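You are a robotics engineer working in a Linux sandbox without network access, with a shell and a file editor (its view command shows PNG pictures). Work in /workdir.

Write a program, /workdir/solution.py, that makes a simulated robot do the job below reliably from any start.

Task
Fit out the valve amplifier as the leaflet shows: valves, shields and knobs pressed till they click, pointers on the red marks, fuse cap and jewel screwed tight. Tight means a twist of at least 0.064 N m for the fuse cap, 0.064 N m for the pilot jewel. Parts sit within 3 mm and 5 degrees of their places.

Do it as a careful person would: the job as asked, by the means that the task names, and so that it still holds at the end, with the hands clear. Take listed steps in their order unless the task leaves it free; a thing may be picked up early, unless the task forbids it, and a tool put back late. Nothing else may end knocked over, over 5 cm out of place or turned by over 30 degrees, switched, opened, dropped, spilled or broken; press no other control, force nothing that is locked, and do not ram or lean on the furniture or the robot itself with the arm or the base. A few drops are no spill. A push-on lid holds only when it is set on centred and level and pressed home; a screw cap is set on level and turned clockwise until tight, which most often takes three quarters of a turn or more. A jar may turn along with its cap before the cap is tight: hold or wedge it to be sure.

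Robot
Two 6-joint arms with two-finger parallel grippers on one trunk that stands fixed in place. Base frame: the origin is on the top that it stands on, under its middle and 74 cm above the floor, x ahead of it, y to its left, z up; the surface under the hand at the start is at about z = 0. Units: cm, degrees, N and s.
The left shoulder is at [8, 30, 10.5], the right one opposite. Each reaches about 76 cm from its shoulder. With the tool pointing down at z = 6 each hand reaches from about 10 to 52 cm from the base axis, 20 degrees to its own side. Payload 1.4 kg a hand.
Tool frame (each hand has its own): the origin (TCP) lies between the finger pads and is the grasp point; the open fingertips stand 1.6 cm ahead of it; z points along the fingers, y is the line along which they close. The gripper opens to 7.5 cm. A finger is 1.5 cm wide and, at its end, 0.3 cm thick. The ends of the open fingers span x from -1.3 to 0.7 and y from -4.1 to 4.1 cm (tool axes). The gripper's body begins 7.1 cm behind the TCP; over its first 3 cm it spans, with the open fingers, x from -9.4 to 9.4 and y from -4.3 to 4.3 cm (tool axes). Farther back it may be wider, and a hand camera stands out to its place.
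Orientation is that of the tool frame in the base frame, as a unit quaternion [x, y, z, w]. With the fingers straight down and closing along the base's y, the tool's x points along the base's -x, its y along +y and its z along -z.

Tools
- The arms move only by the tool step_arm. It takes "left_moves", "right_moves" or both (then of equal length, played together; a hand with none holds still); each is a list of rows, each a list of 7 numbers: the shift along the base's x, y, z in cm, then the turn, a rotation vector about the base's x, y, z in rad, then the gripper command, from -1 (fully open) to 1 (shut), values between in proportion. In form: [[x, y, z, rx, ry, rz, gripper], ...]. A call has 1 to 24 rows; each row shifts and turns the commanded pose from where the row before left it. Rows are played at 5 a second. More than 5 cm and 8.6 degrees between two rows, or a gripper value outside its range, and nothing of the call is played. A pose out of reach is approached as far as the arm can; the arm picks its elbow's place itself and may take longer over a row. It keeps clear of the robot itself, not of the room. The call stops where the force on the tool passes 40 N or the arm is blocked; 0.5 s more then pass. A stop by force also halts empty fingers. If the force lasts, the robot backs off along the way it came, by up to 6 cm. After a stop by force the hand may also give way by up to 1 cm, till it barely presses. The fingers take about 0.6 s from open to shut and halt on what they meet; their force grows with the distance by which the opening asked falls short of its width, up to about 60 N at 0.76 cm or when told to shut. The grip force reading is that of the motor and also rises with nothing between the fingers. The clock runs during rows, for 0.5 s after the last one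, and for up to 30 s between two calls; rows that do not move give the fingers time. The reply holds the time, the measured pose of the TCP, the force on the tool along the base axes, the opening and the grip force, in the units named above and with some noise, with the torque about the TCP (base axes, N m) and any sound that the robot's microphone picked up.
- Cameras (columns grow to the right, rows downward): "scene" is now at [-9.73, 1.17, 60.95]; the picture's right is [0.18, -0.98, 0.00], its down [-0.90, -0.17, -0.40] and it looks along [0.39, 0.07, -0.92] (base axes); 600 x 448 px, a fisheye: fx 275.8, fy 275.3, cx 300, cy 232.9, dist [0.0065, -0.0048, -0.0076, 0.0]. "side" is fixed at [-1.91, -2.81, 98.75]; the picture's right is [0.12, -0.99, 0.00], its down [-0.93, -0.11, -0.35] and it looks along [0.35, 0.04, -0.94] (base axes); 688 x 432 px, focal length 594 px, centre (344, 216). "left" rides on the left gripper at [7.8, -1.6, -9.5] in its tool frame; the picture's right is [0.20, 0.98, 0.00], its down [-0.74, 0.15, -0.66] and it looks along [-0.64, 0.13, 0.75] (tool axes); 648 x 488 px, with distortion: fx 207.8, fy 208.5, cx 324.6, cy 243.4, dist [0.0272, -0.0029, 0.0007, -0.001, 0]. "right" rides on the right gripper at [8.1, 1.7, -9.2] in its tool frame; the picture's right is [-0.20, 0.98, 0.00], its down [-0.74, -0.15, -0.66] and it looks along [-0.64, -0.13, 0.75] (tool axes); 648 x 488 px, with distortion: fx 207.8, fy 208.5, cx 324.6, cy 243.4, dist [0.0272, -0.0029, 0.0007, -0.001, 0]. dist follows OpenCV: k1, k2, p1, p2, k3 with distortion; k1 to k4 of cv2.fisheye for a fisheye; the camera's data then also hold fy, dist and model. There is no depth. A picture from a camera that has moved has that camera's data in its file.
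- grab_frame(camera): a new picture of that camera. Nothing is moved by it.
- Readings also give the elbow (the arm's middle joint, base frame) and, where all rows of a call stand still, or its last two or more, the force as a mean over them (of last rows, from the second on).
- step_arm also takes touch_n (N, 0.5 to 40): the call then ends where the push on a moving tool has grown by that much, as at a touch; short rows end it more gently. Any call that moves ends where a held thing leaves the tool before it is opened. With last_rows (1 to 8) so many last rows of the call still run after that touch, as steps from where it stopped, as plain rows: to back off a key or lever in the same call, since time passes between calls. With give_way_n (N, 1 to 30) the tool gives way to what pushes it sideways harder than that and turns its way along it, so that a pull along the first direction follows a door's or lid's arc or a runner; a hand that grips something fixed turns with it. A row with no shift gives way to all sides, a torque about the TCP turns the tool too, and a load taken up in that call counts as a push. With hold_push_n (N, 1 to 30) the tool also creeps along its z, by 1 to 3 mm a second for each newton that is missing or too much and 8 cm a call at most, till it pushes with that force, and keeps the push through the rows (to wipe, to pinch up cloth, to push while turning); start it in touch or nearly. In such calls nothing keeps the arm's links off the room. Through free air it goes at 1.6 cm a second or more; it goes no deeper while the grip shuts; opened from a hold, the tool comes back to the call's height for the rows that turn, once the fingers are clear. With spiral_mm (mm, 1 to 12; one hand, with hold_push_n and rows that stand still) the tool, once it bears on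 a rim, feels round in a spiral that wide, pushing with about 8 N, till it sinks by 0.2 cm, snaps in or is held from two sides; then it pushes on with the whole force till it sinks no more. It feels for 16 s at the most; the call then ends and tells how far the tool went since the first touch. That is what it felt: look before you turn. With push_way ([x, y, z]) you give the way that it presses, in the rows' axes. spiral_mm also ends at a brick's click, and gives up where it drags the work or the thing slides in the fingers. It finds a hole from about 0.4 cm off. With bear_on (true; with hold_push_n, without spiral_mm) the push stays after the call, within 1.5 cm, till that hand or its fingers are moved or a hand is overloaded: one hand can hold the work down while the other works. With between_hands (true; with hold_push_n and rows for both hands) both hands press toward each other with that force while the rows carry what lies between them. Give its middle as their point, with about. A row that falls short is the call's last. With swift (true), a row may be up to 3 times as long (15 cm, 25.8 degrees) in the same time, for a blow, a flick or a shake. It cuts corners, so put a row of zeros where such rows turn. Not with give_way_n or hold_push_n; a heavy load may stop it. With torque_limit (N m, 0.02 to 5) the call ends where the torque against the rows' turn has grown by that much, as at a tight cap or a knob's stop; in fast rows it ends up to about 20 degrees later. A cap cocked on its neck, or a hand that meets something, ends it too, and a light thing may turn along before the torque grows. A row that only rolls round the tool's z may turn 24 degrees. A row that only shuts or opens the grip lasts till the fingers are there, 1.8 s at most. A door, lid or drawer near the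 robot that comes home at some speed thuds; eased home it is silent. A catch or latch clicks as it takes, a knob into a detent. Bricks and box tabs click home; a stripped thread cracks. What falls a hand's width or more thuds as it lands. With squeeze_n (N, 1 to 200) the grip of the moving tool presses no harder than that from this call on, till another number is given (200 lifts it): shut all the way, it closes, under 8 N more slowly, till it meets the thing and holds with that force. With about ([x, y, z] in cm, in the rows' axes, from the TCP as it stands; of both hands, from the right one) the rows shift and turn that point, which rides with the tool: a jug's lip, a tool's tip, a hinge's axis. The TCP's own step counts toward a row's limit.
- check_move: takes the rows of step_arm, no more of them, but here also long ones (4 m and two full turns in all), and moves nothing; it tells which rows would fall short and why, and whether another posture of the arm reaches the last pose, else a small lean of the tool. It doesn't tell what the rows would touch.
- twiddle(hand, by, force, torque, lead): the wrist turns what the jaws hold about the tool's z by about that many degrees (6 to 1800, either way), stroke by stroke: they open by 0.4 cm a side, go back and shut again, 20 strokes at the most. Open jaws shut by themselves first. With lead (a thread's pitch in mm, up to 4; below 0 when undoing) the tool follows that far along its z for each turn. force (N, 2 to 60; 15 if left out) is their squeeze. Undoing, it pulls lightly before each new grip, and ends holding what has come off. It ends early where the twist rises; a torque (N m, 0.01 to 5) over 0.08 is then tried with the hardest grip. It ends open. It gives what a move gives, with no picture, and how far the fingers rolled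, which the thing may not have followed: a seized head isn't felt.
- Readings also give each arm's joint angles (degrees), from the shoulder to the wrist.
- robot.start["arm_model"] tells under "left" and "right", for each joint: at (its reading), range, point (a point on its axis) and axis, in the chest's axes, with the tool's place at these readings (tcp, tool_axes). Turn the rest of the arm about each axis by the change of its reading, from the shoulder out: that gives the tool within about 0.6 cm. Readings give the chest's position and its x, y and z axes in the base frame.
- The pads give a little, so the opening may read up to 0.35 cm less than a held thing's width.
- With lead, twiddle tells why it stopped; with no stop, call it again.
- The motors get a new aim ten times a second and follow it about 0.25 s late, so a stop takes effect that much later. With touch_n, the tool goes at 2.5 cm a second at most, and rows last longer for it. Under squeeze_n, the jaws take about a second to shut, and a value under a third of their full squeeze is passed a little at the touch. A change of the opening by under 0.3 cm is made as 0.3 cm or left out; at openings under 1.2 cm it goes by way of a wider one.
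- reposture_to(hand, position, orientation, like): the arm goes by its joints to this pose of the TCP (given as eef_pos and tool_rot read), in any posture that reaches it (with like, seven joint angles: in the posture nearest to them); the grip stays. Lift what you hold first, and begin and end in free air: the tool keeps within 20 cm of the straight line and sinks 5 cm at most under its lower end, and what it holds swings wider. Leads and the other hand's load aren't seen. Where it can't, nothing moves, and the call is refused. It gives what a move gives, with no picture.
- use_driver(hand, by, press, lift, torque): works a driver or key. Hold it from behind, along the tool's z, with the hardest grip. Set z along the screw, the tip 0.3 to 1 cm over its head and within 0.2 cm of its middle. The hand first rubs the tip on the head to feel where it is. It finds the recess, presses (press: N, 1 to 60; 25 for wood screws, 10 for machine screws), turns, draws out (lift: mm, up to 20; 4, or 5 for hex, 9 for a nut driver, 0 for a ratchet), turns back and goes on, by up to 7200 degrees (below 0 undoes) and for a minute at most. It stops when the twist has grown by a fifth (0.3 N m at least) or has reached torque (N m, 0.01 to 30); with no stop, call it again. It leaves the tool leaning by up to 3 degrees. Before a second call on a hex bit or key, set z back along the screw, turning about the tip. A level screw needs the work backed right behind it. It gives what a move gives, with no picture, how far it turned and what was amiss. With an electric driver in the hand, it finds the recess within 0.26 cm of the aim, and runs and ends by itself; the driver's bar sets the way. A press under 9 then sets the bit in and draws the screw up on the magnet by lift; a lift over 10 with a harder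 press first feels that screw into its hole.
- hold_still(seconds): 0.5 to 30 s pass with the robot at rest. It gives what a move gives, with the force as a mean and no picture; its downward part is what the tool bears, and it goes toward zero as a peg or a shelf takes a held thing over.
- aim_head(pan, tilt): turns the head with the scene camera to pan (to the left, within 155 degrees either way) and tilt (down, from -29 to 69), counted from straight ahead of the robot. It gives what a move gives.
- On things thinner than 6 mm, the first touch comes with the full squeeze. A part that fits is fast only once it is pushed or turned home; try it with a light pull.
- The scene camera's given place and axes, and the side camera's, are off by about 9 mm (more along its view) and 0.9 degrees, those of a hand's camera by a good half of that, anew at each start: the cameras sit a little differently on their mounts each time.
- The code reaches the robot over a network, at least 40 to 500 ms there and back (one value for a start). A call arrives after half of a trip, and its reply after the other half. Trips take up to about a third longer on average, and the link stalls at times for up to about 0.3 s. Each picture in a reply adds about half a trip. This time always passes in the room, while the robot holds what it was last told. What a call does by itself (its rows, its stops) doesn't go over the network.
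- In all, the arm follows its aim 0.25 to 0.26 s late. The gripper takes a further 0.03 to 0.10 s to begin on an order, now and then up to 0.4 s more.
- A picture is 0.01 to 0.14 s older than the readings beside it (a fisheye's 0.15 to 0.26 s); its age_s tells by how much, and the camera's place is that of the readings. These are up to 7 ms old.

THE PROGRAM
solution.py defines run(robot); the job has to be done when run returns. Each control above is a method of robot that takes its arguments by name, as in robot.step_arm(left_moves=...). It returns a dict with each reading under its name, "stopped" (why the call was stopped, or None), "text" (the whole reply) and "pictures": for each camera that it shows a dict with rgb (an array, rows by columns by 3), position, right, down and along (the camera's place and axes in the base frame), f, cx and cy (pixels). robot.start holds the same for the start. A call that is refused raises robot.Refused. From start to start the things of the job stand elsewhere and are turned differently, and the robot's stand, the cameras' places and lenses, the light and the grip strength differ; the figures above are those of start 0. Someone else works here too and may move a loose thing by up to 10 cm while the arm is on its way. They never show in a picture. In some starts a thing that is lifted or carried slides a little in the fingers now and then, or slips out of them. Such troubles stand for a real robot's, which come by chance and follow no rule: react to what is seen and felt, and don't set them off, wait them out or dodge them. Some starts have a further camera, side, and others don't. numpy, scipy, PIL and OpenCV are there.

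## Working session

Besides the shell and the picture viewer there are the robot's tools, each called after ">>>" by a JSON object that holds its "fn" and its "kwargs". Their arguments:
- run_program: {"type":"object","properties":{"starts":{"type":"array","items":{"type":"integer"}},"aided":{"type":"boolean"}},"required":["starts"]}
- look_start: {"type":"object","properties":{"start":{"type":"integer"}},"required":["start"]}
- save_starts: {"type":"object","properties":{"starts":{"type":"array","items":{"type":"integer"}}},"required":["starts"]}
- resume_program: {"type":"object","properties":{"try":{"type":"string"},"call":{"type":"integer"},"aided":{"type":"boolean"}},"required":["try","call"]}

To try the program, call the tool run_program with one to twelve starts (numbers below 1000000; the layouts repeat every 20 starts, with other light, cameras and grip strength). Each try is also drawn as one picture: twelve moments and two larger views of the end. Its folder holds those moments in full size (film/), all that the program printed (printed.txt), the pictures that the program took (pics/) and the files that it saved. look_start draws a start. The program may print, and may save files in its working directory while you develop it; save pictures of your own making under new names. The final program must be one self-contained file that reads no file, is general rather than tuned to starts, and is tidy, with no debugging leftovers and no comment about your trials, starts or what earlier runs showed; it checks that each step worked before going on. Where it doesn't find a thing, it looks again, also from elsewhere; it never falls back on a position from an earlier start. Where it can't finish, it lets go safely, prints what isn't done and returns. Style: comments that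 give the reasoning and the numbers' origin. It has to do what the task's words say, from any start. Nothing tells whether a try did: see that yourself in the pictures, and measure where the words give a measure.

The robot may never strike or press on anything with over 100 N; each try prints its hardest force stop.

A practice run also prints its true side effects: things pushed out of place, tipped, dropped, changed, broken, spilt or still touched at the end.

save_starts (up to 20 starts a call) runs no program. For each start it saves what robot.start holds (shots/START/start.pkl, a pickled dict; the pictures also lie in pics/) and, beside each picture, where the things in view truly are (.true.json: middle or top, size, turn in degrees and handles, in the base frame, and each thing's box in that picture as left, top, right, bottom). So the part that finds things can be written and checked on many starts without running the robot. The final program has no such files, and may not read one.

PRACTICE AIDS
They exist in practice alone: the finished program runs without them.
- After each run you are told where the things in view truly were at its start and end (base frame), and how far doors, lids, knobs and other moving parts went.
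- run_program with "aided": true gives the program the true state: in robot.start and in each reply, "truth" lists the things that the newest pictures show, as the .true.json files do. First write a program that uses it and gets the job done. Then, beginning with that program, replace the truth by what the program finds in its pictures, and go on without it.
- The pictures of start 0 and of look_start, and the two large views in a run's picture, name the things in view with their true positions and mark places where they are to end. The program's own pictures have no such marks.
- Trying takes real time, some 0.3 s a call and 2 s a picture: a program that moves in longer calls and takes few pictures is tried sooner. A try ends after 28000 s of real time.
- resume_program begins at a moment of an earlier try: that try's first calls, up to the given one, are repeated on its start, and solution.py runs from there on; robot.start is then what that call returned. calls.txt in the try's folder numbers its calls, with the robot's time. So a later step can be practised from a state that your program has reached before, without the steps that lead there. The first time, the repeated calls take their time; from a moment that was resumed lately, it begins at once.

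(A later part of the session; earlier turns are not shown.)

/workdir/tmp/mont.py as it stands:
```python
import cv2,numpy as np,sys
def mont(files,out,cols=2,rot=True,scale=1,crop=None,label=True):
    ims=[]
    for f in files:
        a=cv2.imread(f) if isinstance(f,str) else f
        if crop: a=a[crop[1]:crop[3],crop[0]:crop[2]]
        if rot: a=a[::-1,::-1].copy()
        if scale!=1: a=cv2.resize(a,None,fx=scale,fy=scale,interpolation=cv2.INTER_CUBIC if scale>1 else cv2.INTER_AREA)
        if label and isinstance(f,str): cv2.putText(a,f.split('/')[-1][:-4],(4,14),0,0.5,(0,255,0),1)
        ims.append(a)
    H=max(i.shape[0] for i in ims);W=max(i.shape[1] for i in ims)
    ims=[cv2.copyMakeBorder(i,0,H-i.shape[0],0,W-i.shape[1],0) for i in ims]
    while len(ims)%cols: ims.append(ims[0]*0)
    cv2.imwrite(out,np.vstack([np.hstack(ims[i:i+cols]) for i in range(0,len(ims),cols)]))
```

```bash
cd /workdir && sed -n 1,290p dev/p5_job.py
```

```text
# ---------------------------------------------------------------------------------------------
# The job
# ---------------------------------------------------------------------------------------------

FUSE_HOLDER, PILOT = (-2.2, 12.2), (-2.2, -12.2)
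OCTALS, NOVALS, SHAFTS = ([(x, y) for y in ROWS_Y] for x in (4.8, -0.4, -5.3))
# The leaflet's steps in their order. The red marks lie toward +x from the shafts.
STEPS = ([(RECTIFIER, OCTALS[0])] + [(POWER, seat) for seat in OCTALS[1:]]
         + [(kind, seat) for kind in (PREAMP, SHIELD) for seat in NOVALS]
         + [(FUSE, FUSE_HOLDER), (CAP, FUSE_HOLDER), (JEWEL, PILOT)] + [(KNOB, seat) for seat in SHAFTS])
SCREWED = (CAP, JEWEL)
THREAD = 0.2  # how far these two sink while they are screwed in
# Radius and height of what stands on the bare panel.
FITTINGS = {FUSE_HOLDER: (1.05, 1.7), PILOT: (1.05, 1.4), **dict.fromkeys(OCTALS, (1.8, 1.2)),
            **dict.fromkeys(NOVALS, (1.25, 0.8)), **dict.fromkeys(SHAFTS, (0.5, 1.35))}
# How a part may have moved between the pads: forward, up its axis, and swung about them (rad).
SLIPS = np.array(list(itertools.product(np.arange(-9, 10) / 10, np.arange(-22, 9) / 10,
                                        np.radians(np.arange(-15, 16, 3)))))


def seat_under(place):
    return next((seat for seat in FITTINGS if np.linalg.norm(place[:2] - seat) < 1), None)


class Job:
    def __init__(self, robot):
        self.robot, start = robot, robot.start
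        arms, seats = {}, {}
        for side in ("left", "right"):
            tool = pose(start[side + "_eef_pos"], Rotation.from_quat(start[side + "_tool_rot"]).as_matrix())
            arms[side], seats[side] = Arm(start, side), inverse(tool) @ View(start["pictures"][side]).given
        self.calibration, self.obstacles = Calibration(arms, seats), Obstacles()
        self.obstacles.posts = {seat: (*seat, *size) for seat, size in FITTINGS.items()}
        self.hands = [Hand(robot, side, self.calibration, self.obstacles) for side in arms]
        self.hands[0].other, self.hands[1].other = self.hands[::-1]
        self.steps = list(STEPS)  # those that are left
        self.loose = []  # the parts that have been found and aren't fitted yet
        self.doubted = []  # finds that a close look didn't bear out
        self.spots = []  # where parts stood on the bare mat: known to be level ground

    # ----- getting to know the bench -----

    def find_chassis(self):
        """Roughly, by the head camera: anywhere that both arms can work on it."""
        grid = level_grid((18, 46), (-18, 18), PANEL_HEIGHT, 2)
        frames = np.vstack([upright(grid, degrees) for degrees in range(-15, 16, 3)])
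        for pan, tilt in ((0, 60), (15, 50), (-15, 50)):
            self.robot.aim_head(pan=pan, tilt=tilt)
            view = View(self.robot.grab_frame(camera="scene")["pictures"]["scene"])
            agreed = CHASSIS.evidence(view, frames, below(-np.inf), 1.5)[0]
            if agreed.max() > 0.65 * CHASSIS.size:  # the leaflet and the table's edges reach about 0.55
                found = frames[agreed.argmax()]
                return self.calibration.set_chassis(*found[:2, 3], heading_of(found), 2.0)
        raise Failed("the amplifier isn't in sight")

    def calibrate(self, hand):
        """Looks at the panel from postures like those of the work."""
        views = []
        for place, tilt, heading in (([-2, 9, 9.5], 15, 0), ([-2, 4, 8], 10, -60), ([-2, 4, 8], 10, 35),
                                     ([-5, 2, 7], 28, -25), ([-1, 2, 6], 15, -20)):
            lift = 0 if any(view.marks for view in views) else 9.5 - place[2]
            with contextlib.suppress(Failed):  # three of the five will do
                hand.travel(hand.aimed(np.add(place, UP * lift), tilt, heading))
                views.append(hand.look())
        if sum(view.marks > 10 for view in views) < 3:
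            raise Failed(f"the {hand.side} camera can't read the panel")
        self.calibration.learn_fingertips(hand.side, views)

    def survey(self, hand, missing=None):
        """Finds the loose parts on this hand's side of the chassis anew. For a missing kind it
        looks from other places too, and as far off the mat as a part can have been moved."""
        for part in [part for part in self.loose if part.frame[1, 3] * hand.sign > 16]:
            self.forget(part)
        self.obstacles.posts[hand.side] = (0, 30 * hand.sign, 13, 4.6)  # for whatever stands there
        stands = [([-2, 19, 8], 28, 25), ([-3, 27, 8], 15, 0), ([0, 34, 8], 22, -25)]
        if missing:
            stands += [([5, 25, 9], 20, 20), ([-5, 36, 9], 10, 30)]
        hand.opening, views = WIDE_OPEN, []
        for stand in stands:
            hand.travel(hand.aimed(*stand))
            views.append(hand.look())
        del self.obstacles.posts[hand.side]
        areas = [(kind, (-11, 14), 39, kind.ground) for kind in {kind for kind, _ in self.steps} - {missing}]
        if missing:
            areas += [(missing, (-17, 20), 45, z) for z in (missing.ground, TABLE_Z)]
        finds = []
        for kind, ahead, aside, z in areas:
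            grid = level_grid(ahead, sorted([17 * hand.sign, aside * hand.sign]), z, 4)
            finds += find_standing(views, kind, grid, self.hiding(kind, grid[0, 0], list(self.obstacles.posts)))
        self.adopt(finds)

    def adopt(self, finds):
        """Keeps the best finds, one for each place and no more of a kind than are still needed.

        Wrong finds score up to about 0.45. The small fuse also fits pieces of the bigger parts,
        so these choose first.
        """
        for find in sorted(finds, key=lambda find: (find.kind is FUSE, -find.score)):
            def near(part, reach):
                return np.linalg.norm(part.frame[:2, 3] - find.frame[:2, 3]) < reach

            if (find.score > 0.42 and not any(part.kind is find.kind and near(part, 1) for part in self.doubted)
                    and not any(near(part, part.kind.radius + find.kind.radius + 0.3) for part in self.loose)):
                self.stand(find, find.frame)
                same = [part for part in self.loose if part.kind is find.kind]
                if len(same) > sum(kind is find.kind for kind, _ in self.steps):
                    self.forget(min(same, key=lambda part: part.score))

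    def stand(self, part, frame):
        """Notes that a loose part stands there."""
        part.frame = frame
        if part not in self.loose:
            self.loose.append(part)
        radius = 1.9 if part.kind is KNOB else part.kind.radius  # out to the pointer's tip
        self.obstacles.posts[part] = (*frame[:2, 3], radius, frame[2, 3] + part.kind.length)

    def forget(self, part):
        self.loose.remove(part)
        return self.obstacles.posts.pop(part)

    def prepare(self):
        for hand in self.hands:  # straight up first: the fingers may begin between the valves
            stations = [hand.lifted(hand.joints, height, 0) for height in (2, 5)]
            hand.move(hand.path_through([hand.joints] + [joints for joints in stations if joints is not None]))
            self.obstacles.posts[hand.side] = (0, 30 * hand.sign, 18, 4.6)  # until the survey
        self.find_chassis()
        for hand in self.hands:
            self.calibrate(hand)
            self.survey(hand)

    # ----- choosing postures -----

    def jaw_gap(self, hand, kind, tools, ground, skip):
        """The gap round the open jaws at these poses; the ground under the part doesn't count."""
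        points = np.vstack([carry(tool, hand_points(kind.opening())) for tool in tools])
        points[:, 2] = np.maximum(points[:, 2], ground + 1.2)
        return hand.gap(points, skip)

    def best_heading(self, hand, kind, held, foot, heights, skip, headings=None):
        """A merit and the heading at which the hand best brings a part's foot to these heights.

        A centimetre of gap round the open jaws counts as much as 30 degrees of room in the joints.
        """
        outward = hand.outward(foot)
        options = []
        for heading in outward + np.arange(-70, 71, 10) if headings is None else headings:
            tools = [standing(foot, z, heading) @ inverse(held) for z in heights]
            gap = self.jaw_gap(hand, kind, tools, min(heights), skip)
            if gap > 0.3:
                options.append((min(gap, 1.2) - abs(wrap(heading - outward)) / 150, heading, tools))
        best = (-np.inf, None)
        for merit, heading, tools in sorted(options, key=lambda option: -option[0]):
            if merit + 0.5 <= best[0]:
                break
            room = min(hand.arm.room(hand.joints_for(tool)) for tool in tools)
            if room > 3 and merit + min(room, 15) / 30 > best[0]:
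                best = (merit + min(room, 15) / 30, heading)
        return best

    def heading_to_take(self, hand, part, tilt):
        kind, foot = part.kind, part.frame[:3, 3]
        headings = [heading_of(part.frame)] if kind is KNOB else None  # a knob is taken by its bar
        return self.best_heading(hand, kind, inverse(kind.grip(tilt)), foot, foot[2] + np.array([0, 3]),
                                 [part, seat_under(foot)], headings)

    def heading_to_set(self, hand, kind, held, seat):
        heights = (kind.home, kind.rim + 2.2)
        return self.best_heading(hand, kind, held, [*seat, 0], heights, [seat], [0] if kind is KNOB else None)

    def spot_to_park(self, hand, part, held):
        """A merit, and a pose to set the part down at from where a fresh grip can take it."""
        kind, best = part.kind, (-np.inf, None)
        for spot in [np.array([-6.5, y, 0]) for y in (-12.5, -9.5, 9.5, 12.5)] + self.spots:
            if not kind.racked and self.obstacles.gap(spot + kind.hull() + UP * 2, [part]) > 1.5:
                heights = spot[2] + np.array([0, 2])
                again, heading = self.best_heading(hand, kind, inverse(kind.grip(25)), spot, heights, [part])
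                if again > best[0]:
                    merit = min(again, self.best_heading(hand, kind, held, spot, heights, [part], [heading])[0])
                    best = max(best, (merit, standing(spot, spot[2], heading)), key=lambda option: option[0])
        return best

    def plan(self, part, seat):
        """The hand and the tilt that serve best both to take the part and to fit it, else to
        take it and to park it where it is easier to get at, else None."""
        kind, best = part.kind, (-np.inf, None)
        hands = [hand for hand in self.hands if part.frame[1, 3] * hand.sign > -16]
        post = self.obstacles.posts.pop(part)
        for parking, tilts in ((False, range(0, 50, 5)), (True, range(-20, 30, 10))):
            for hand, tilt in itertools.product(hands, tilts):
                held, toll = inverse(kind.grip(tilt)), abs(tilt) / 80  # a steep grip is the surer one
                merit = self.heading_to_take(hand, part, tilt)[0]
                if merit - toll > best[0]:
                    onward = (self.spot_to_park(hand, part, held) if parking
                              else self.heading_to_set(hand, kind, held, seat))
                    best = max(best, (min(merit, onward[0]) - toll, (hand, tilt)), key=lambda option: option[0])
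            if best[1]:
                break
        self.obstacles.posts[part] = post
        return best[1]

    def screwing_arc(self, hand, kind, seat):
        """The least tilt that leaves the hand a stroke of 60 degrees, and the stroke's headings."""
        headings = hand.outward([*seat, 0]) + np.arange(75, -76, -7.5)  # clockwise
        for tilt in (10, 15, 20, 25, 30, 35):
            tools = [standing(seat, kind.home, heading) @ kind.grip(tilt) for heading in headings]
            free = [self.jaw_gap(hand, kind, [tool], 0, [seat]) > 0.8 and hand.arm.room(hand.joints_for(tool)) > 4
                    for tool in tools]
            arcs = [headings[first:first + 9] for first in range(len(headings) - 8) if all(free[first:first + 9])]
            if arcs:
                return tilt, arcs[len(arcs) // 2]
        raise Failed(f"there is no room to turn the {kind.name}")

    # ----- seeing a part from close by -----

    def hiding(self, kind, place, skip=()):
        """Tells which points of a part at this place are hidden by its socket or rack, by other
        things or by the fingers."""
        seat, floor = seat_under(place), RACK_Z if kind.racked else -np.inf
        if seat and kind.radius < FITTINGS[seat][0]:
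            floor = FITTINGS[seat][1]

        def hide(points, view):
            eye = view.frame[:3, 3]
            hidden = (points[..., 2] < floor) | self.obstacles.hide(points, eye, [seat, *skip])
            for tool, width in view.fingers:
                hidden |= behind_fingers(points, eye, tool, width)
            return hidden
        return hide

    def sight(self, views, part, reach, depths=(0,)):
        """The pose of a standing part within `reach` cm of where it should be, and its score."""
        kind, (x, y, z) = part.kind, part.frame[:3, 3]
        hide = self.hiding(kind, part.frame[:3, 3], [part])
        grid = np.array([level_grid((x - reach, x + reach), (y - reach, y + reach), z + depth, 10) for depth in depths])
        turns = heading_of(part.frame) + (np.arange(-18, 19, 6) if kind is KNOB else np.zeros(1))
        frames = np.vstack([upright(grid, degrees) for degrees in turns])
        found = frames[kind.at_rest.score(views, frames, hide, 1.0).argmax()]
        cover = np.diag([0.4, 0.4, 0.15, 0.01, 0.01, 0.1 if kind is KNOB else 0.001]) ** 2
        found = kind.at_rest.fit(views, found, found, cover, hide)
        return standing(found[:2, 3], found[2, 3], heading_of(found)), kind.at_rest.score(views, found[None], hide)[0]

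    def has_left(self, view, part):
        """Whether a part that the view should show plainly isn't at its place."""
        x, y, z = part.frame[:3, 3]
        frames = upright(level_grid((x - 0.7, x + 0.7), (y - 0.7, y + 0.7), z, 7), heading_of(part.frame))
        hide = self.hiding(part.kind, part.frame[:3, 3], [part])
        agreed, shown = part.kind.at_rest.evidence(view, frames, hide, 1.0)
        return shown.min() > 0.3 * part.kind.at_rest.size and (agreed / shown).max() < 0.23

    def watch(self, holder, tools, seat, tried):
        """Brings the other hand's camera to where it sees the held part best from the side, away
        from the places `tried`, and gives that place.

        Its own fingers point 40 degrees past the part, so that they hide neither it nor the print.
        """
        watcher, frame = holder.other, tools[0] @ holder.held
        target, shape = frame[:3, 3], holder.part.kind.shape
        own_way = unit((target - (tools[0] @ self.calibration.seat(holder.side))[:3, 3]) * [1, 1, 0])
        options = []
        for bearing, distance, height in itertools.product(range(20, 111, 15), (19, 23, 27), (11, 14, 17)):
            way = yaw(-watcher.sign * bearing)[:, 0]
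            eye = target * [1, 1, 0] - way * distance + UP * height
            points = carry(frame, shape.edges(carry(inverse(frame), [eye]))[0][0])
            hidden = self.obstacles.hide(points, eye, [seat]) | behind_fingers(points, eye, tools[0], holder.width)
            merit = 1 - hidden.mean() + 0.5 * abs(np.cross(way, own_way)[2]) - np.hypot(distance, height) / 50
            merit -= sum(np.exp(-np.linalg.norm(eye - other) / 6) for other in tried)
            axes = pointing(30, -watcher.sign * (bearing - 40))
            options.append((merit, eye, pose(eye - axes @ self.calibration.seat(watcher.side)[:3, 3], axes)))
        watcher.opening = 1.5
        holder_joints = [holder.joints] + [holder.need_joints(tool) for tool in tools]
        for _, eye, goal in sorted(options, key=lambda option: -option[0]):
            if watcher.gap(carry(goal, hand_points(1.5))) > 2:
                joints = watcher.joints_for(goal)
                if watcher.arm.room(joints) > 3 and min(watcher.apart(joints, others) for others in holder_joints) > 3:
                    path = watcher.way_to(joints, ())
                    if path:
                        watcher.move(path)
                        return eye
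        raise Failed(f"the {watcher.side} hand finds no place to watch from")

    def measure(self, hand, seat):
        """Where the held part truly is, by both cameras; corrects the pose that the hand holds it in.

        The pads fix it across the jaws; along them it may have slid or swung. Edges behind it can
        feign that in one pair of pictures, so the scores add up from look to look, and a new slip
        has to beat the old one by 0.12, more for a swing.
        """
        kind, views = hand.part.kind, [hand.other.look(), hand.look()]
        tool, hide = hand.true(), self.hiding(kind, np.array(seat))
        start, pads, across = tool @ hand.grasped, carry(tool, [0, 0, kind.ahead]), tool[:3, 1]
```

```bash
cd /workdir && sed -n 291,560p dev/p5_job.py; cat dev/dbg.py
```

```text
        slopes = np.array([[*start[:3, 0], 0, 0, 0], [*start[:3, 2], 0, 0, 0],
                           [*np.cross(across, start[:3, 3] - pads), *across]])
        frames = np.array([nudged(start, step) for step in SLIPS @ slopes])
        toll = 0.12 + 0.5 * np.abs(SLIPS[:, 2] - SLIPS[hand.belief.argmax(), 2])
        hand.belief = np.maximum(hand.belief - hand.belief.max(), -toll) + kind.shape.score(views, frames, hide, 0.8)
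        found = frames[hand.belief.argmax()]
        cover = slopes.T @ np.diag([0.12, 0.12, 0.025]) ** 2 @ slopes + np.diag([0.12] * 3 + [0.012] * 3) ** 2
        found = kind.shape.fit(views, found, found, cover, hide)
        hand.held = inverse(tool) @ found
        return found[:3, 3]

    # ----- handling -----

    def take(self, kind, seat):
        """Picks up a part of this kind; gives the hand that holds it."""
        for attempt in range(5):
            # The inner ones first: they are in the way of the others.
            for part in sorted(self.search_for(kind), key=lambda part: abs(part.frame[1, 3])):
                if plan := self.plan(part, seat):
                    hand, tilt = plan
                    if self.grasp(hand, part, tilt, self.heading_to_take(hand, part, tilt)[1], attempt == 0):
                        return hand
                    break
            else:
                self.survey(self.hands[int(part.frame[1, 3] < 0)])  # what bars the way may not be there
        raise Failed(f"the {kind.name} couldn't be picked up")

    def search_for(self, kind):
        """The loose parts of a kind; while none is known, the hands look for them by turns."""
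        for hand in self.hands * 2 + [None]:
            if parts := [part for part in self.loose if part.kind is kind]:
                return parts
            if hand:
                self.survey(hand, kind)
        self.doubted.clear()
        raise Failed(f"no {kind.name} is in sight")

    def grasp(self, hand, part, tilt, heading, wary):
        """Looks at the part from just above it, takes it and lifts it; False if it wasn't taken.

        Someone may have moved it, or (which a `wary` hand checks) a neighbour into the hand's way.
        """
        kind, over = part.kind, part.kind.length - part.kind.tips

        def foot(rise=0):
            return standing(part.frame[:2, 3], part.frame[2, 3] + rise, heading_of(part.frame) if kind is KNOB else heading)

        def tool(rise=0):
            return hand.leaned(foot(rise) @ kind.grip(tilt))

        def as_known(reach):
            view = hand.look()
            found, score = self.sight([view], part, reach)
            if score < 0.32:
                self.doubted.append(part)
                self.forget(part)
                return False
            self.stand(part, found)
            return not (wary and any(self.has_left(view, other) for other in self.loose if other is not part
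                                     and np.linalg.norm(other.frame[:2, 3] - found[:2, 3]) < 16))

        hand.opening = kind.opening()
        hand.travel(tool(over + 2.2))
        if known := as_known(1.5):
            hand.settle(tool(over + 0.6), 0.12)
            known = as_known(0.4)
        if known:
            hand.slide(tool())
            hand.grip(0, kind.squeeze)
        if not known or abs(hand.width - kind.width) > 0.35:
            hand.grip(kind.opening())
            hand.slide(tool(over + 2.2))
            self.survey(hand)
            return False
        hand.part, hand.held = part, inverse(hand.true()) @ foot()
        hand.held[1, 3] = 0  # the jaws have centred it
        hand.grasped = hand.held
        hand.belief = -0.3 * (SLIPS[:, :2] ** 2).sum(1) - 10 * SLIPS[:, 2] ** 2  # good to about 2 mm and 2 degrees
        self.forget(part)
        if not kind.racked and part.frame[2, 3] < RACK_Z:
            self.spots.append(part.frame[:3, 3])
        hand.slide(tool(kind.rim + 1.5 if seat_under(part.frame[:3, 3]) else 3))
        return True

    def let_go(self, hand, frame):
        """Opens the jaws and lifts them off the part, which then counts as standing at `frame`."""
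        part, tool = hand.part, hand.true()
        self.stand(part, frame)
        hand.part = hand.held = None
        hand.grip(part.kind.opening())
        hand.slide(hand.leaned(raised(tool, part.kind.length - part.kind.tips + 1.4)))

    def set_down(self, hand, spot):
        hand.travel(raised(spot, 3.5) @ inverse(hand.held))
        hand.settle(raised(spot, 2 if hand.part.kind.racked else 0.8) @ inverse(hand.held), 0.15)
        hand.slide(raised(spot, -0.5) @ inverse(hand.held), 0.3)  # deep enough for the heights' errors
        self.let_go(hand, spot)

    def set_on(self, hand, seat, heading):
        """Lowers the held part into its seat as far as it goes without a push."""
        kind = hand.part.kind

        def tool(z):
            return standing(seat, z, heading) @ inverse(hand.held)

        def miss():
            hand.look()
            foot = (hand.true() @ hand.held)[:3, 3]
            return np.linalg.norm(foot[:2] - seat), foot[2] - kind.entered

        hand.travel(tool(kind.rim + 2.2))
        eyes = []
        for _ in range(3):
            eyes.append(self.watch(hand, [tool(kind.rim + 1.2), tool(kind.entered)], seat, eyes))
            hand.settle(tool(kind.rim + 1.2), 0.15, tries=2)
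            self.measure(hand, seat)
            for _ in range(4):
                hand.settle(tool(kind.rim + 0.3), 0.06)
                if np.linalg.norm(self.measure(hand, seat)[:2] - seat) < 0.1:
                    break
            hand.slide(tool(kind.entered - 0.8), 0.4)
            aside, above = miss()
            if aside < 0.3 and 0 < above < 1.3:  # the threads and the shafts have under a millimetre of play
                hand.feel_in()
                aside, above = miss()
            if aside < 0.25 and above < 0:
                return
            hand.slide(tool(kind.rim + 1.2))
        raise Failed(f"the {kind.name} doesn't go into its seat")

    def press_home(self, hand, seat, heading):
        """Pushes harder step by step until the click; push fits take up to 45 N."""
        kind = hand.part.kind

        def tool(z=None):
            z = (hand.true() @ hand.held)[2, 3] if z is None else z
            return standing(seat, z, heading) @ inverse(hand.held)

        for newtons in range(8, 48, 3):
            if hand.clicks or not hand.press(tool(), [newtons - 1.5, newtons]):
                break
        if not hand.stopped:
            hand.press(tool(), np.linspace(newtons - 3, 0, 4)[1:])
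        if not hand.clicks:
            hand.slide(tool(kind.rim + 1.2))
            raise Failed(f"the {kind.name} doesn't click")

    def tighten(self, kind, seat):
        """Screws the part in about its own axis, in strokes of 60 degrees.

        A stroke ends where the torque has grown by 0.1 N m; the pads, squeezing with 20 N, slip at
        about twice that. Two such strokes running show that the part is tight. Fingertips that
        catch the base end a stroke as well, so short of the thread's two turns it takes four, each
        with a higher grip.
        """
        hand = self.hands[seat[1] < 0]
        hand.other.step_back()
        tilt, headings = self.screwing_arc(hand, kind, seat)
        over, height = kind.length - kind.tips, kind.home + THREAD

        def tool(heading, rise):
            return standing(seat, height + rise, heading) @ kind.grip(tilt)

        hand.opening = kind.opening()
        hand.travel(tool(headings[-1], over + 2))
        hand.look()
        hand.settle(tool(headings[-1], over + 0.6), 0.1)
        hand.look()
        hand.slide(tool(headings[-1], 0.4))  # the hand sinks about that much once its joints turn back
        strokes = stops = 0
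        tight = False
        for _ in range(24):
            early = strokes < 10
            stroke = [hand.need_joints(tool(heading, 0.1 * stops * early)) for heading in headings]
            hand.arrive(stroke[::-1] + stroke[:1], 0.12, 3)
            hand.grip(0, kind.squeeze + 3 * max(strokes - 14, 0))  # if it turns on and on, the pads slip
            gripped = abs(hand.width - kind.width) < 0.35
            free = gripped and hand.play_joints(stroke[1:], torque_limit=0.1)
            hand.grip(kind.opening())
            strokes, stops = (strokes + 1, 0) if free else (strokes, stops + 1)
            tight = gripped and stops >= (4 if early else 2)
            if tight or not gripped:
                break
        hand.slide(hand.leaned(raised(hand.true(), over + 1.5)))
        if not tight:
            raise Failed(f"the {kind.name} doesn't screw tight")

    # ----- one step of the leaflet -----

    def fetch(self, kind, seat):
        """The hand that holds a part for this seat, and its heading there."""
        for _ in range(3):
            hand = next((hand for hand in self.hands if hand.part), None) or self.take(kind, seat)
            heading = self.heading_to_set(hand, kind, hand.held, seat)[1]
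            if heading is not None:
                return hand, heading
            spot = self.spot_to_park(hand, hand.part, hand.held)[1]
            self.set_down(hand, hand.part.frame if spot is None else spot)
        raise Failed(f"the {kind.name} can't be brought to its seat")

    def fit(self, kind, seat):
        """One go at a step. A part that isn't right stays a loose one, to be taken off again."""
        hand, heading = self.fetch(kind, seat)
        part, pushed = hand.part, kind not in (FUSE, *SCREWED)
        hand.clicks = 0
        self.set_on(hand, seat, heading)
        if pushed:
            self.press_home(hand, seat, heading)
        self.let_go(hand, standing(seat, kind.home + THREAD * (kind in SCREWED), 0))
        found, score = self.sight([hand.other.look(), hand.look()], part, 0.3, (0, 0.3, 0.6))
        if kind is KNOB and abs(heading_of(found)) > 3.5:  # 5 degrees, less the cameras' error
            self.stand(part, found)
            raise Failed("the pointer isn't on its red mark")
        if not pushed and score < 0.15:
            self.forget(part)
            raise Failed(f"the {kind.name} hasn't stayed in its seat")
        self.obstacles.posts[seat] = self.forget(part)

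    def recover(self):
        """Brings the hands up into free air after a mishap."""
        for hand in self.hands:
            if hand.has_lost_part():
                hand.part = hand.held = None
                hand.grip(1.5)
            with contextlib.suppress(Failed):
                low = hand.true()[2, 3] < 6
                higher = hand.lifted(hand.joints, 3, 0) if low else None
                if higher is not None:
                    hand.move(hand.path_through([hand.joints, higher]))

    def insist(self, action, *arguments):
        for goes_left in (3, 2, 1, 0):
            try:
                return action(*arguments)
            except Failed as trouble:
                print(f"Setback: {trouble}.")
                if not goes_left:
                    raise
                self.recover()

    def work(self):
        self.insist(self.prepare)
        while self.steps:
            kind, seat = self.steps[0]
            self.insist(self.fit, kind, seat)
            if kind in SCREWED:
                self.insist(self.tighten, kind, seat)
            del self.steps[0]

    def withdraw(self):
        """Puts back what a hand still holds and takes both hands away from the amplifier."""
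        self.recover()
        for hand in sorted(self.hands, key=lambda hand: hand.part is None):
            with contextlib.suppress(Failed):
                if hand.part:
                    self.set_down(hand, hand.part.frame)
                hand.step_back()


def run(robot):
    job = Job(robot)
    try:
        job.work()
    except Failed as trouble:
        print(f"Giving up: {trouble}.")
    job.withdraw()
    print("Not done: " + ", ".join(kind.name for kind, _ in job.steps) if job.steps else "All parts are fitted.")


import pickle, traceback, time
np.set_printoptions(precision=2,suppress=True,linewidth=200)
OUT=open('out.txt','w');LOG=[]
KINDS={'rectifier valve':RECTIFIER,'power valve':POWER,'preamp valve':PREAMP,'valve shield':SHIELD,'mains fuse':FUSE,'fuse cap':CAP,'pilot jewel':JEWEL,'pointer knob':KNOB}
NOM={'rectifier valve':[(2,24.5)],'power valve':[(8.5,24.5),(8.5,31)],'preamp valve':[(9,-23.5-5*k) for k in range(3)],'valve shield':[(1.5,-21.5-6.2*k) for k in range(3)]}
class D: clock=0;truth=None;T=None;n=0;job=None;reply=None;views=[];flex=False
def P(*a): __builtins__['print']('%5.0f'%D.clock,*a,file=OUT,flush=True) if isinstance(__builtins__,dict) else __builtins__.print('%5.0f'%D.clock,*a,file=OUT,flush=True)
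def print(*a):
    import builtins;P('PRINT',*a);builtins.print(*a)
def true_chassis(truth):
    t=truth[0];c=np.array(t['centre'][:2]);a=t['yaw']+90;num=den=0
    for t in truth[1:]:
        if t['name'] not in NOM: continue
        p=(np.array(t['centre'][:2])-c)@yaw(a)[:2,:2];n=min(map(np.array,NOM[t['name']]),key=lambda n:np.linalg.norm(n-p))
        num+=n[0]*p[1]-n[1]*p[0];den+=n@n
    return pose([*c,PANEL_HEIGHT],yaw(a+np.degrees(num/(den or 1))))
def things(truth):
    out=[]
    for t in (truth or []) if D.T is not None else []:
        if t['name'] in KINDS:
            k=KINDS[t['name']];p=carry(inverse(D.T),t['centre'])-UP*k.length/2;a=wrap(t['yaw']+90-heading_of(D.T))
            if k is KNOB: p=p-yaw(a)[:,0]*.2
            out.append((k,p,a,t['tilt']))
    return out
def nearest(kind,p):
    c=[t for t in things(D.truth) if t[0] is kind]
    return min(c,key=lambda t:np.linalg.norm(t[1]-p)) if c else None
class Spy:
    def __init__(s,r): s.r=r;s.start=r.start;s.Refused=r.Refused
    def __getattr__(s,n):
        def f(**k):
            D.n+=1
            try: r=getattr(s.r,n)(**k)
            except s.Refused as e: P('   ! refused',D.n,n,e);raise
            D.clock=r.get('clock',D.clock)
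            if n=='grab_frame': D.truth=r.get('truth');D.pic=k['camera']
            else:
                D.reply=r;LOG.append(dict(what='call',n=D.n,name=n,clock=D.clock,**{x:r.get(x) for sd in('left','right') for x in(sd+'_eef_pos',sd+'_contact_force',sd+'_moment',sd+'_gripper_width')}))
            x=[l[:150] for l in r['text'].splitlines() if not l.startswith(('left_','right_','clock','chest','head','left joints','right joints','stops so far'))]
            if x and (n!='grab_frame' or 'heard' in r['text']): P('   !',D.n,n,x)
            return r
        return f
def wrapm(cls,name):
    def deco(f):
        old=getattr(cls,name);setattr(cls,name,lambda self,*a,**k:f(old,self,*a,**k))
    return deco
@wrapm(Hand,'look')
def _(old,self):
    v=old(self);v.n=D.n;v.side=self.side;D.views=D.views[-2:]+[v]
    LOG.append(dict(what='view',n=D.n,side=self.side,given=v.given,frame=v.frame,marks=v.marks,fingers=v.fingers,truth=[(k.name,p,a,t) for k,p,a,t in things(D.truth)],posts=D.job.obstacles.table(()),clock=D.clock))
    return v
@wrapm(Hand,'arrive')
def _(old,self,path,*a,**k):
    n=D.n;old(self,path,*a,**k);P('    settle x%d'%(D.n-n),step_between(self.arm.forward(path[-1]),self.read)[:3],'lead',self.lead)
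@wrapm(Hand,'press')
def _(old,h,goal,forces):
    r=old(h,goal,forces);P('    press %.0f'%forces[-1],(h.true()@h.held)[:3,3],np.array(D.reply[h.side+'_contact_force']),h.width,h.clicks)
    if D.flex and r and round(forces[-1]) in(14,20,26,32):
        c=h.calibration;saved=c.state.copy(),c.cover.copy(),dict(c.last_seen);before=h.true();rest=np.arange(51)[c.FIRST[h.side]:][c.REST]
        c.cover[rest,rest]+=np.r_[[.7]*3,[.05]*3]**2;v=h.look();after=h.true();c.state,c.cover,c.last_seen=saved
        tip=(h.arm.forward(h.joints)@h.held)[:3,3];t=nearest(h.part.kind,(after@h.held)[:3,3])
        P('    flex',v.marks,step_between(before,after)*[1,1,1,57.3,57.3,57.3],t and t[1:])
        LOG.append(dict(what='flex',kind=h.part.kind.name,side=h.side,marks=v.marks,before=before,after=after,held=h.held,N=forces[-1],force=D.reply[h.side+'_contact_force'],Jtip=h.arm.jacobian(h.joints,tip),Jtool=h.arm.jacobian(h.joints,h.read[:3,3]),chassis=c.chassis(),clicks=h.clicks,sag=c.state[c.FIRST[h.side]:][c.SAG],truth=t and t[1:]))
    return r
def report(tag,job,views,kind,found,expected,score):
    t=nearest(kind,found[:3,3])
    P('  ',tag,D.n,'marks',[v.marks for v in views],'score',score,'at',found[:3,3],'moved',found[:3,3]-expected[:3,3],'tilt %.1f'%np.degrees(np.arccos(min(found[2,2],1))),'yaw %.1f'%heading_of(found),
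      *(('| err',found[:3,3]-t[1],'tilt',t[3],'yaw %.1f'%t[2]) if t else ()))
    LOG.append(dict(what=tag,views=[v.n for v in views],kind=kind.name,found=found,expected=expected,score=score,truth=t and t[1:],hands=[(h.side,h.true(),h.held,h.width) for h in job.hands]))
@wrapm(Job,'sight')
def _(old,self,views,part,*a):
    f,s=old(self,views,part,*a);report('sight' if len(views)==1 else 'check',self,views,part.kind,f,part.frame,round(float(s),2));return f,s
@wrapm(Job,'measure')
def _(old,self,hand,seat):
    held=hand.held;r=old(self,hand,seat);k=hand.part.kind;f=hand.true()@hand.held;hide=self.hiding(k,np.array(seat))
    report('measure',self,D.views[-2:],k,f,hand.true()@held,np.r_[[k.shape.score([v],f[None],hide)[0] for v in D.views[-2:]],SLIPS[hand.belief.argmax()]*[1,1,57.3]]);return r
@wrapm(Job,'grasp')
def _(old,self,hand,part,tilt,heading,wary):
    P(' grasp',hand.side,tilt,round(heading),part.frame[:3,3]);r=old(self,hand,part,tilt,heading,wary);P(' grasped',r,D.n,hand.width)
    if r: LOG.append(dict(what='grasped',kind=part.kind.name,n=D.n,truth=None,hands=[(h.side,h.true(),h.held,h.width) for h in self.hands]))
    return r
@wrapm(Job,'has_left')
def _(old,self,view,part):
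    r=old(self,view,part)
    if r: t=nearest(part.kind,part.frame[:3,3]);P('  has left',view.n,part.kind.name,part.frame[:3,3],t and t[1])
    return r
@wrapm(Job,'adopt')
def _(old,self,finds):
    old(self,finds);seen={}
    for l in LOG[-9:]:
        if l['what']=='view' and l['n'] in [v.n for v in D.views]:
            for t in l['truth']: seen[t[0],tuple(t[1].round())]=t
    LOG.append(dict(what='survey',views=[v.n for v in D.views],truth=list(seen.values()),finds=[(f.kind.name,f.frame,f.score,f in self.loose) for f in finds]))
    P('survey',D.n,[v.marks for v in D.views],'; '.join('%s%s %s %.2f'%('' if f in self.loose else '~',f.kind.name.replace('valve','').strip(),f.frame[:2,3].round(1),f.score) for f in sorted(finds,key=lambda f:-f.score) if f in self.loose or f.score>.42))
@wrapm(Job,'fit')
def _(old,self,kind,seat):
    P('==',kind.name,seat,'call',D.n,'cpu %.0f'%time.process_time());return old(self,kind,seat)
@wrapm(Job,'tighten')
def _(old,self,kind,seat):
    P('== tighten',D.n);n=len(LOG)
    try: old(self,kind,seat)
    finally:
        h=self.hands[seat[1]<0];P('   mz',np.array([l[h.side+'_moment'][2] for l in LOG[n:] if l['what']=='call' and abs(l[h.side+'_gripper_width']-2)<.3][1::2]))
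        if D.T is not None: h.look();t=nearest(kind,np.array([*seat,0]));P('   after',t and t[1:])
@wrapm(Job,'set_down')
def _(old,self,hand,spot):
    P(' set_down',D.n,spot[:3,3],round(heading_of(spot)));old(self,hand,spot)
@wrapm(Job,'recover')
def _(old,self):
    P(' recover',D.n,[(h.true()[:3,3],h.width) for h in self.hands])
    if D.T is not None:
        for cam in('left','right','scene'):
            self.robot.grab_frame(camera=cam);P('   truth',cam,[(k.name,p,round(a),t) for k,p,a,t in things(D.truth) if t>3 or k is self.steps[0][0]] if self.steps else '')
    old(self)
@wrapm(Job,'__init__')
def _(old,self,robot):
    if 'truth' in robot.start: D.T=true_chassis(robot.start['truth'])
    old(self,Spy(robot));D.job=self
_run=run
def run(robot):
    try: _run(robot)
    except Exception: P(traceback.format_exc());raise
    finally: P('END',D.n,'cpu %.0f'%time.process_time());pickle.dump(LOG,open('log.pkl','wb'))
```

```bash
cd /workdir && cat tmp/ev.py tmp/rl.py tmp/plan.py; ls tmp/ev_*; ls runs | head -80
```

```text
# cache per-view evidence over SLIPS for every measure event
from rl import *
def events(r):
    out=[];g=None
    for e in r.log:
        if e['what']=='grasped': g=dict(kind=e['kind'],grasped=[h for h in e['hands'] if h[2] is not None][0][2],looks=[],d=r.d);out.append(g)
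        if e['what']=='measure' and e['truth']: g['looks'].append(e)
    return [g for g in out if g['looks']]
if __name__=='__main__':
  for d in sorted(glob.glob('/workdir/runs/%s_start*'%sys.argv[1])):
    r=Run(d);gs=events(r)
    for g in gs:
        kind=KINDS[g['kind']]
        for e in g['looks']:
            h=[h for h in e['hands'] if h[2] is not None][0];tool=h[1];vs=[r.view(n) for n in e['views']]
            seat=min(FITTINGS,key=lambda s:np.linalg.norm(e['truth'][0][:2]-s))
            job=Job.__new__(Job);job.obstacles=Obstacles();job.obstacles.posts={(seat if np.linalg.norm(p[:2]-seat)<.6 else k):p for k,p in enumerate(vs[0].posts)}
            hide=job.hiding(kind,np.array(seat))
            start,pads,across=tool@g['grasped'],carry(tool,[0,0,kind.ahead]),tool[:3,1]
            slopes=np.array([[*start[:3,0],0,0,0],[*start[:3,2],0,0,0],[*np.cross(across,start[:3,3]-pads),*across]])
            st=SLIPS@slopes;frames=np.tile(start,(len(st),1,1));frames[:,:3,3]+=st[:,:3];frames[:,:3,:3]=Rotation.from_rotvec(st[:,3:]).as_matrix()@start[:3,:3]
            e['ev']=np.array([kind.shape.evidence(v,frames,hide,.8) for v in vs],np.float16);e['start']=start;e['slopes']=slopes;e['eye']=vs[0].frame[:3,3];e['tool']=tool
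    pickle.dump(gs,open('/workdir/tmp/ev_%s.pkl'%os.path.basename(d),'wb'))
import sys,pickle,json,glob,os;sys.path.insert(0,'/workdir/dev');sys.path.insert(0,'/workdir/tmp')
from lib import *
from mont import mont
np.set_printoptions(precision=2,suppress=True,linewidth=200)
KINDS={k.name:k for k in (RECTIFIER,POWER,PREAMP,SHIELD,FUSE,CAP,JEWEL,KNOB)}
class Run:
    def __init__(s,d):
        s.d=d=d if '/' in d else '/workdir/runs/'+d;s.log=pickle.load(open(d+'/log.pkl','rb'));s.v={l['n']:l for l in s.log if l['what']=='view'}
        s.pics={side:[(f,json.load(open(f))) for f in sorted(glob.glob(d+'/pics/*_%s.json'%side),key=lambda f:int(os.path.basename(f).split('_')[0]))[1:]] for side in('left','right')}
        s.file={}
        for side in s.pics:
            ls=[l for l in s.v.values() if l['side']==side];it=iter(s.pics[side])
            for l in ls:
                for f,j in it:
                    if np.abs(np.array(j['position'])-l['given'][:3,3]).max()<1e-3: s.file[l['n']]=(f,j);break
    def view(s,n):
        f,j=s.file[n];l=s.v[n];v=View(dict(j,rgb=cv2.imread(f[:-5]+'.png')[...,::-1]));v.frame=l['frame'];v.marks=l['marks'];v.fingers=l['fingers'];v.posts=l['posts'];v.n=n;v.side=l['side'];v.file=f[:-5]+'.png';return v
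    def events(s,*what): return [l for l in s.log if l['what'] in what]
def hider(floor,near):
    def hide(points,view):
        o=Obstacles();o.posts={i:p for i,p in enumerate(view.posts) if np.linalg.norm(p[:2]-near[:2])>1.2}
        eye=view.frame[:3,3];h=(points[...,2]<floor)|o.hide(points,eye)
        for t,w in view.fingers: h|=behind_fingers(points,eye,t,w)
        return h
    return hide
def draw(v,S,T,hide,size=300,text='',zoom=.65,dots=True):
    p,u,n,sh,shown=S.outline(v,T[None],hide);u=u[0];c=(u.min(0)+u.max(0))/2;half=max((u.max(0)-u.min(0)).max()*zoom,18);k=size/(2*half)
    M=np.array([[-k,0,size/2+k*c[0]],[0,-k,size/2+k*c[1]]]);a=cv2.warpAffine(v.rgb,M,(size,size),flags=cv2.INTER_CUBIC)
    a=(255*(np.clip(a,0,255)/255)**.65).astype(np.uint8)[...,::-1].copy()
    if dots:
      for q,s in zip(u@M[:,:2].T+M[:,2],shown[0]): cv2.circle(a,(int(q[0]*16),int(q[1]*16)),18,(0,255,0) if s else (0,0,255),-1,cv2.LINE_AA,4)
    cv2.putText(a,text,(2,12),0,.42,(0,255,255),1);return a
import sys,pickle,json,time;sys.path.insert(0,'/workdir/dev')
from lib import *
np.set_printoptions(precision=1,suppress=True,linewidth=200)
NOM=[(RECTIFIER,2,24.5,-4.82,0),(POWER,8.5,24.5,-4.82,0),(POWER,8.5,31,-4.82,0)]+[(PREAMP,9,-23.5-5*k,-5.4,0) for k in range(3)]+[(SHIELD,1.5,-21.5-6.2*k,-5.4,0) for k in range(3)]+[(FUSE,2,31,-5.4,0),(CAP,-5.7,30,-5.4,0),(JEWEL,-5.7,23.5,-5.4,0)]+[(KNOB,-5.8,y,-5.4,a) for y,a in((-21.3,35),(-27.4,-50),(-33.6,15))]
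def make(s):
    class R: start=pickle.load(open(f'/workdir/shots/{s}/start.pkl','rb'))
    J=Job(R);t=json.load(open(f'/workdir/shots/{s}/pics/000_side.true.json'))['things'][0];J.calibration.set_chassis(*t['centre'][:2],t['yaw']+90,.5)
    for k,x,y,z,a in NOM: J.stand(Part(k,None),standing((x,y),z,a))
    return J
if __name__=='__main__':
  for s in map(int,sys.argv[1:]):
    J=make(s);o=[]
    for (kind,seat),p in zip(STEPS,list(J.loose)):
        try:
            h,t=J.plan(p,seat);post=J.obstacles.posts.pop(p);m=J.heading_to_set(h,kind,inverse(kind.grip(t)),seat);J.obstacles.posts[p]=post
            o.append('%s%d%s'%(h.side[0],t,'P' if m[1] is None else '?' if min(m[0],J.heading_to_take(h,p,t)[0])<.6 else ''))
        except Failed: o.append('NONE')
        J.spots+=[p.frame[:3,3]]*(not kind.racked);J.stand(p,standing(seat,kind.home,0));J.obstacles.posts[seat]=J.forget(p)
        if kind in SCREWED:
            try: o[-1]+='/%d'%J.screwing_arc(J.hands[seat[1]<0],kind,seat)[0]
            except Failed: o[-1]+='/NONE'
    print(s,J.calibration.chassis()[:2,3],*o,flush=True)
tmp/ev_013_start0.pkl
tmp/ev_013_start10.pkl
tmp/ev_013_start12.pkl
tmp/ev_013_start14.pkl
tmp/ev_014_start20.pkl
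tmp/ev_014_start21.pkl
tmp/ev_014_start22.pkl
tmp/ev_014_start23.pkl
002_start3
003_start6
004_start6
005_start6
006_start13
006_start15
006_start16
007_start6
008_start5
008_start7
008_start9
009_start5
010_start0
010_start1
010_start10
010_start11
010_start15
010_start16
010_start2
010_start3
010_start5
010_start6
010_start7
010_start9
011_start0
012_start0
013_start0
013_start10
013_start12
013_start14
013_start17
013_start2
013_start3
013_start4
013_start5
013_start7
013_start8
013_start9
014_start20
014_start21
014_start22
014_start23
014_start24
014_start25
014_start26
014_start27
014_start28
014_start29
014_start30
014_start31
```

```bash
cd /workdir && ls shots; ls tmp/*.py | tr '\n' ' '; grep -E "survey" runs/014_start*/out.txt | cut -c1-60 | awk '{print $1,$5,$6,$7,$8,$9}' | sed 's/runs.014_//;s/.out.txt//' | tr '\n' ';'
```

```text
0
1
10
11
12
13
14
15
16
17
18
19
2
3
4
5
6
7
8
9
tmp/an.py tmp/an2.py tmp/arcs.py tmp/ba.py tmp/c2.py tmp/c3.py tmp/ch.py tmp/circ.py tmp/ds.py tmp/ev.py tmp/f.py tmp/f1.py tmp/fr.py tmp/h.py tmp/id.py tmp/kin.py tmp/lib_old.py tmp/m.py tmp/mk.py tmp/mont.py tmp/mr.py tmp/ms.py tmp/ms2.py tmp/ms3.py tmp/o.py tmp/plan.py tmp/q1.py tmp/q10.py tmp/q11.py tmp/q12.py tmp/q13.py tmp/q14.py tmp/q15.py tmp/q16.py tmp/q17.py tmp/q2.py tmp/q20.py tmp/q21.py tmp/q22.py tmp/q23.py tmp/q3.py tmp/q4.py tmp/q5.py tmp/q6.py tmp/q7.py tmp/q8.py tmp/q9.py tmp/rl.py tmp/sc.py tmp/sc2.py tmp/sv.py tmp/sv2.py tmp/t1.py tmp/t2.py tmp/t3.py tmp/t4.py tmp/tune.py tmp/v.py tmp/v2.py tmp/v3.py tmp/v4.py tmp/v5.py tmp/v6.py tmp/v7.py tmp/vis.py start20: [7, 9, 15] fuse cap;start20: [0, 0, 0] pointer k;start21: [7, 13, 18] fuse ca;start21: [4, 11, 14] pointer ;start22: [6, 9, 15] fuse cap;start22: [0, 14, 16] pointer ;start23: [6, 12, 17] fuse ca;start23: [0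, 0, 13] pointer ;start24: [0, 8, 12] fuse cap;start24: [0, 0, 12] pointer ;start25: [7, 18, 21] fuse ca;start25: [0, 0, 0] pointer k;start25: [5, 13, 16] fuse c;start25:     ;start26: [6, 9, 12] fuse cap;start26: [0, 0, 14] preamp [;start26: [0, 5, 11] pointer ;start27: [7, 16, 21] fuse ca;start27: [0, 9, 11] pointer ;start28: [5, 0, 12] fuse cap;start28: [0, 7, 14] shield [;start29: [7, 14, 19] fuse ca;start29: [0, 0, 17] pointer ;start30: [6, 13, 15] fuse ca;start30: [5, 14, 18] pointer ;start30: [4, 14, 19] pointe ;start30: [11, 0, 0] fuse ca;start30:     ;start31: [5, 8, 7] fuse cap;start31: [0, 0, 13] pointer ;
```

>>> {"fn": "save_starts", "kwargs": {"starts": [25,30]}}

```text
shots/25: start.pkl, pics/000_scene.true.json, pics/000_right.true.json, pics/000_left.true.json, pics/000_side.true.json
shots/30: start.pkl, pics/000_scene.true.json, pics/000_right.true.json, pics/000_left.true.json, pics/000_side.true.json
```

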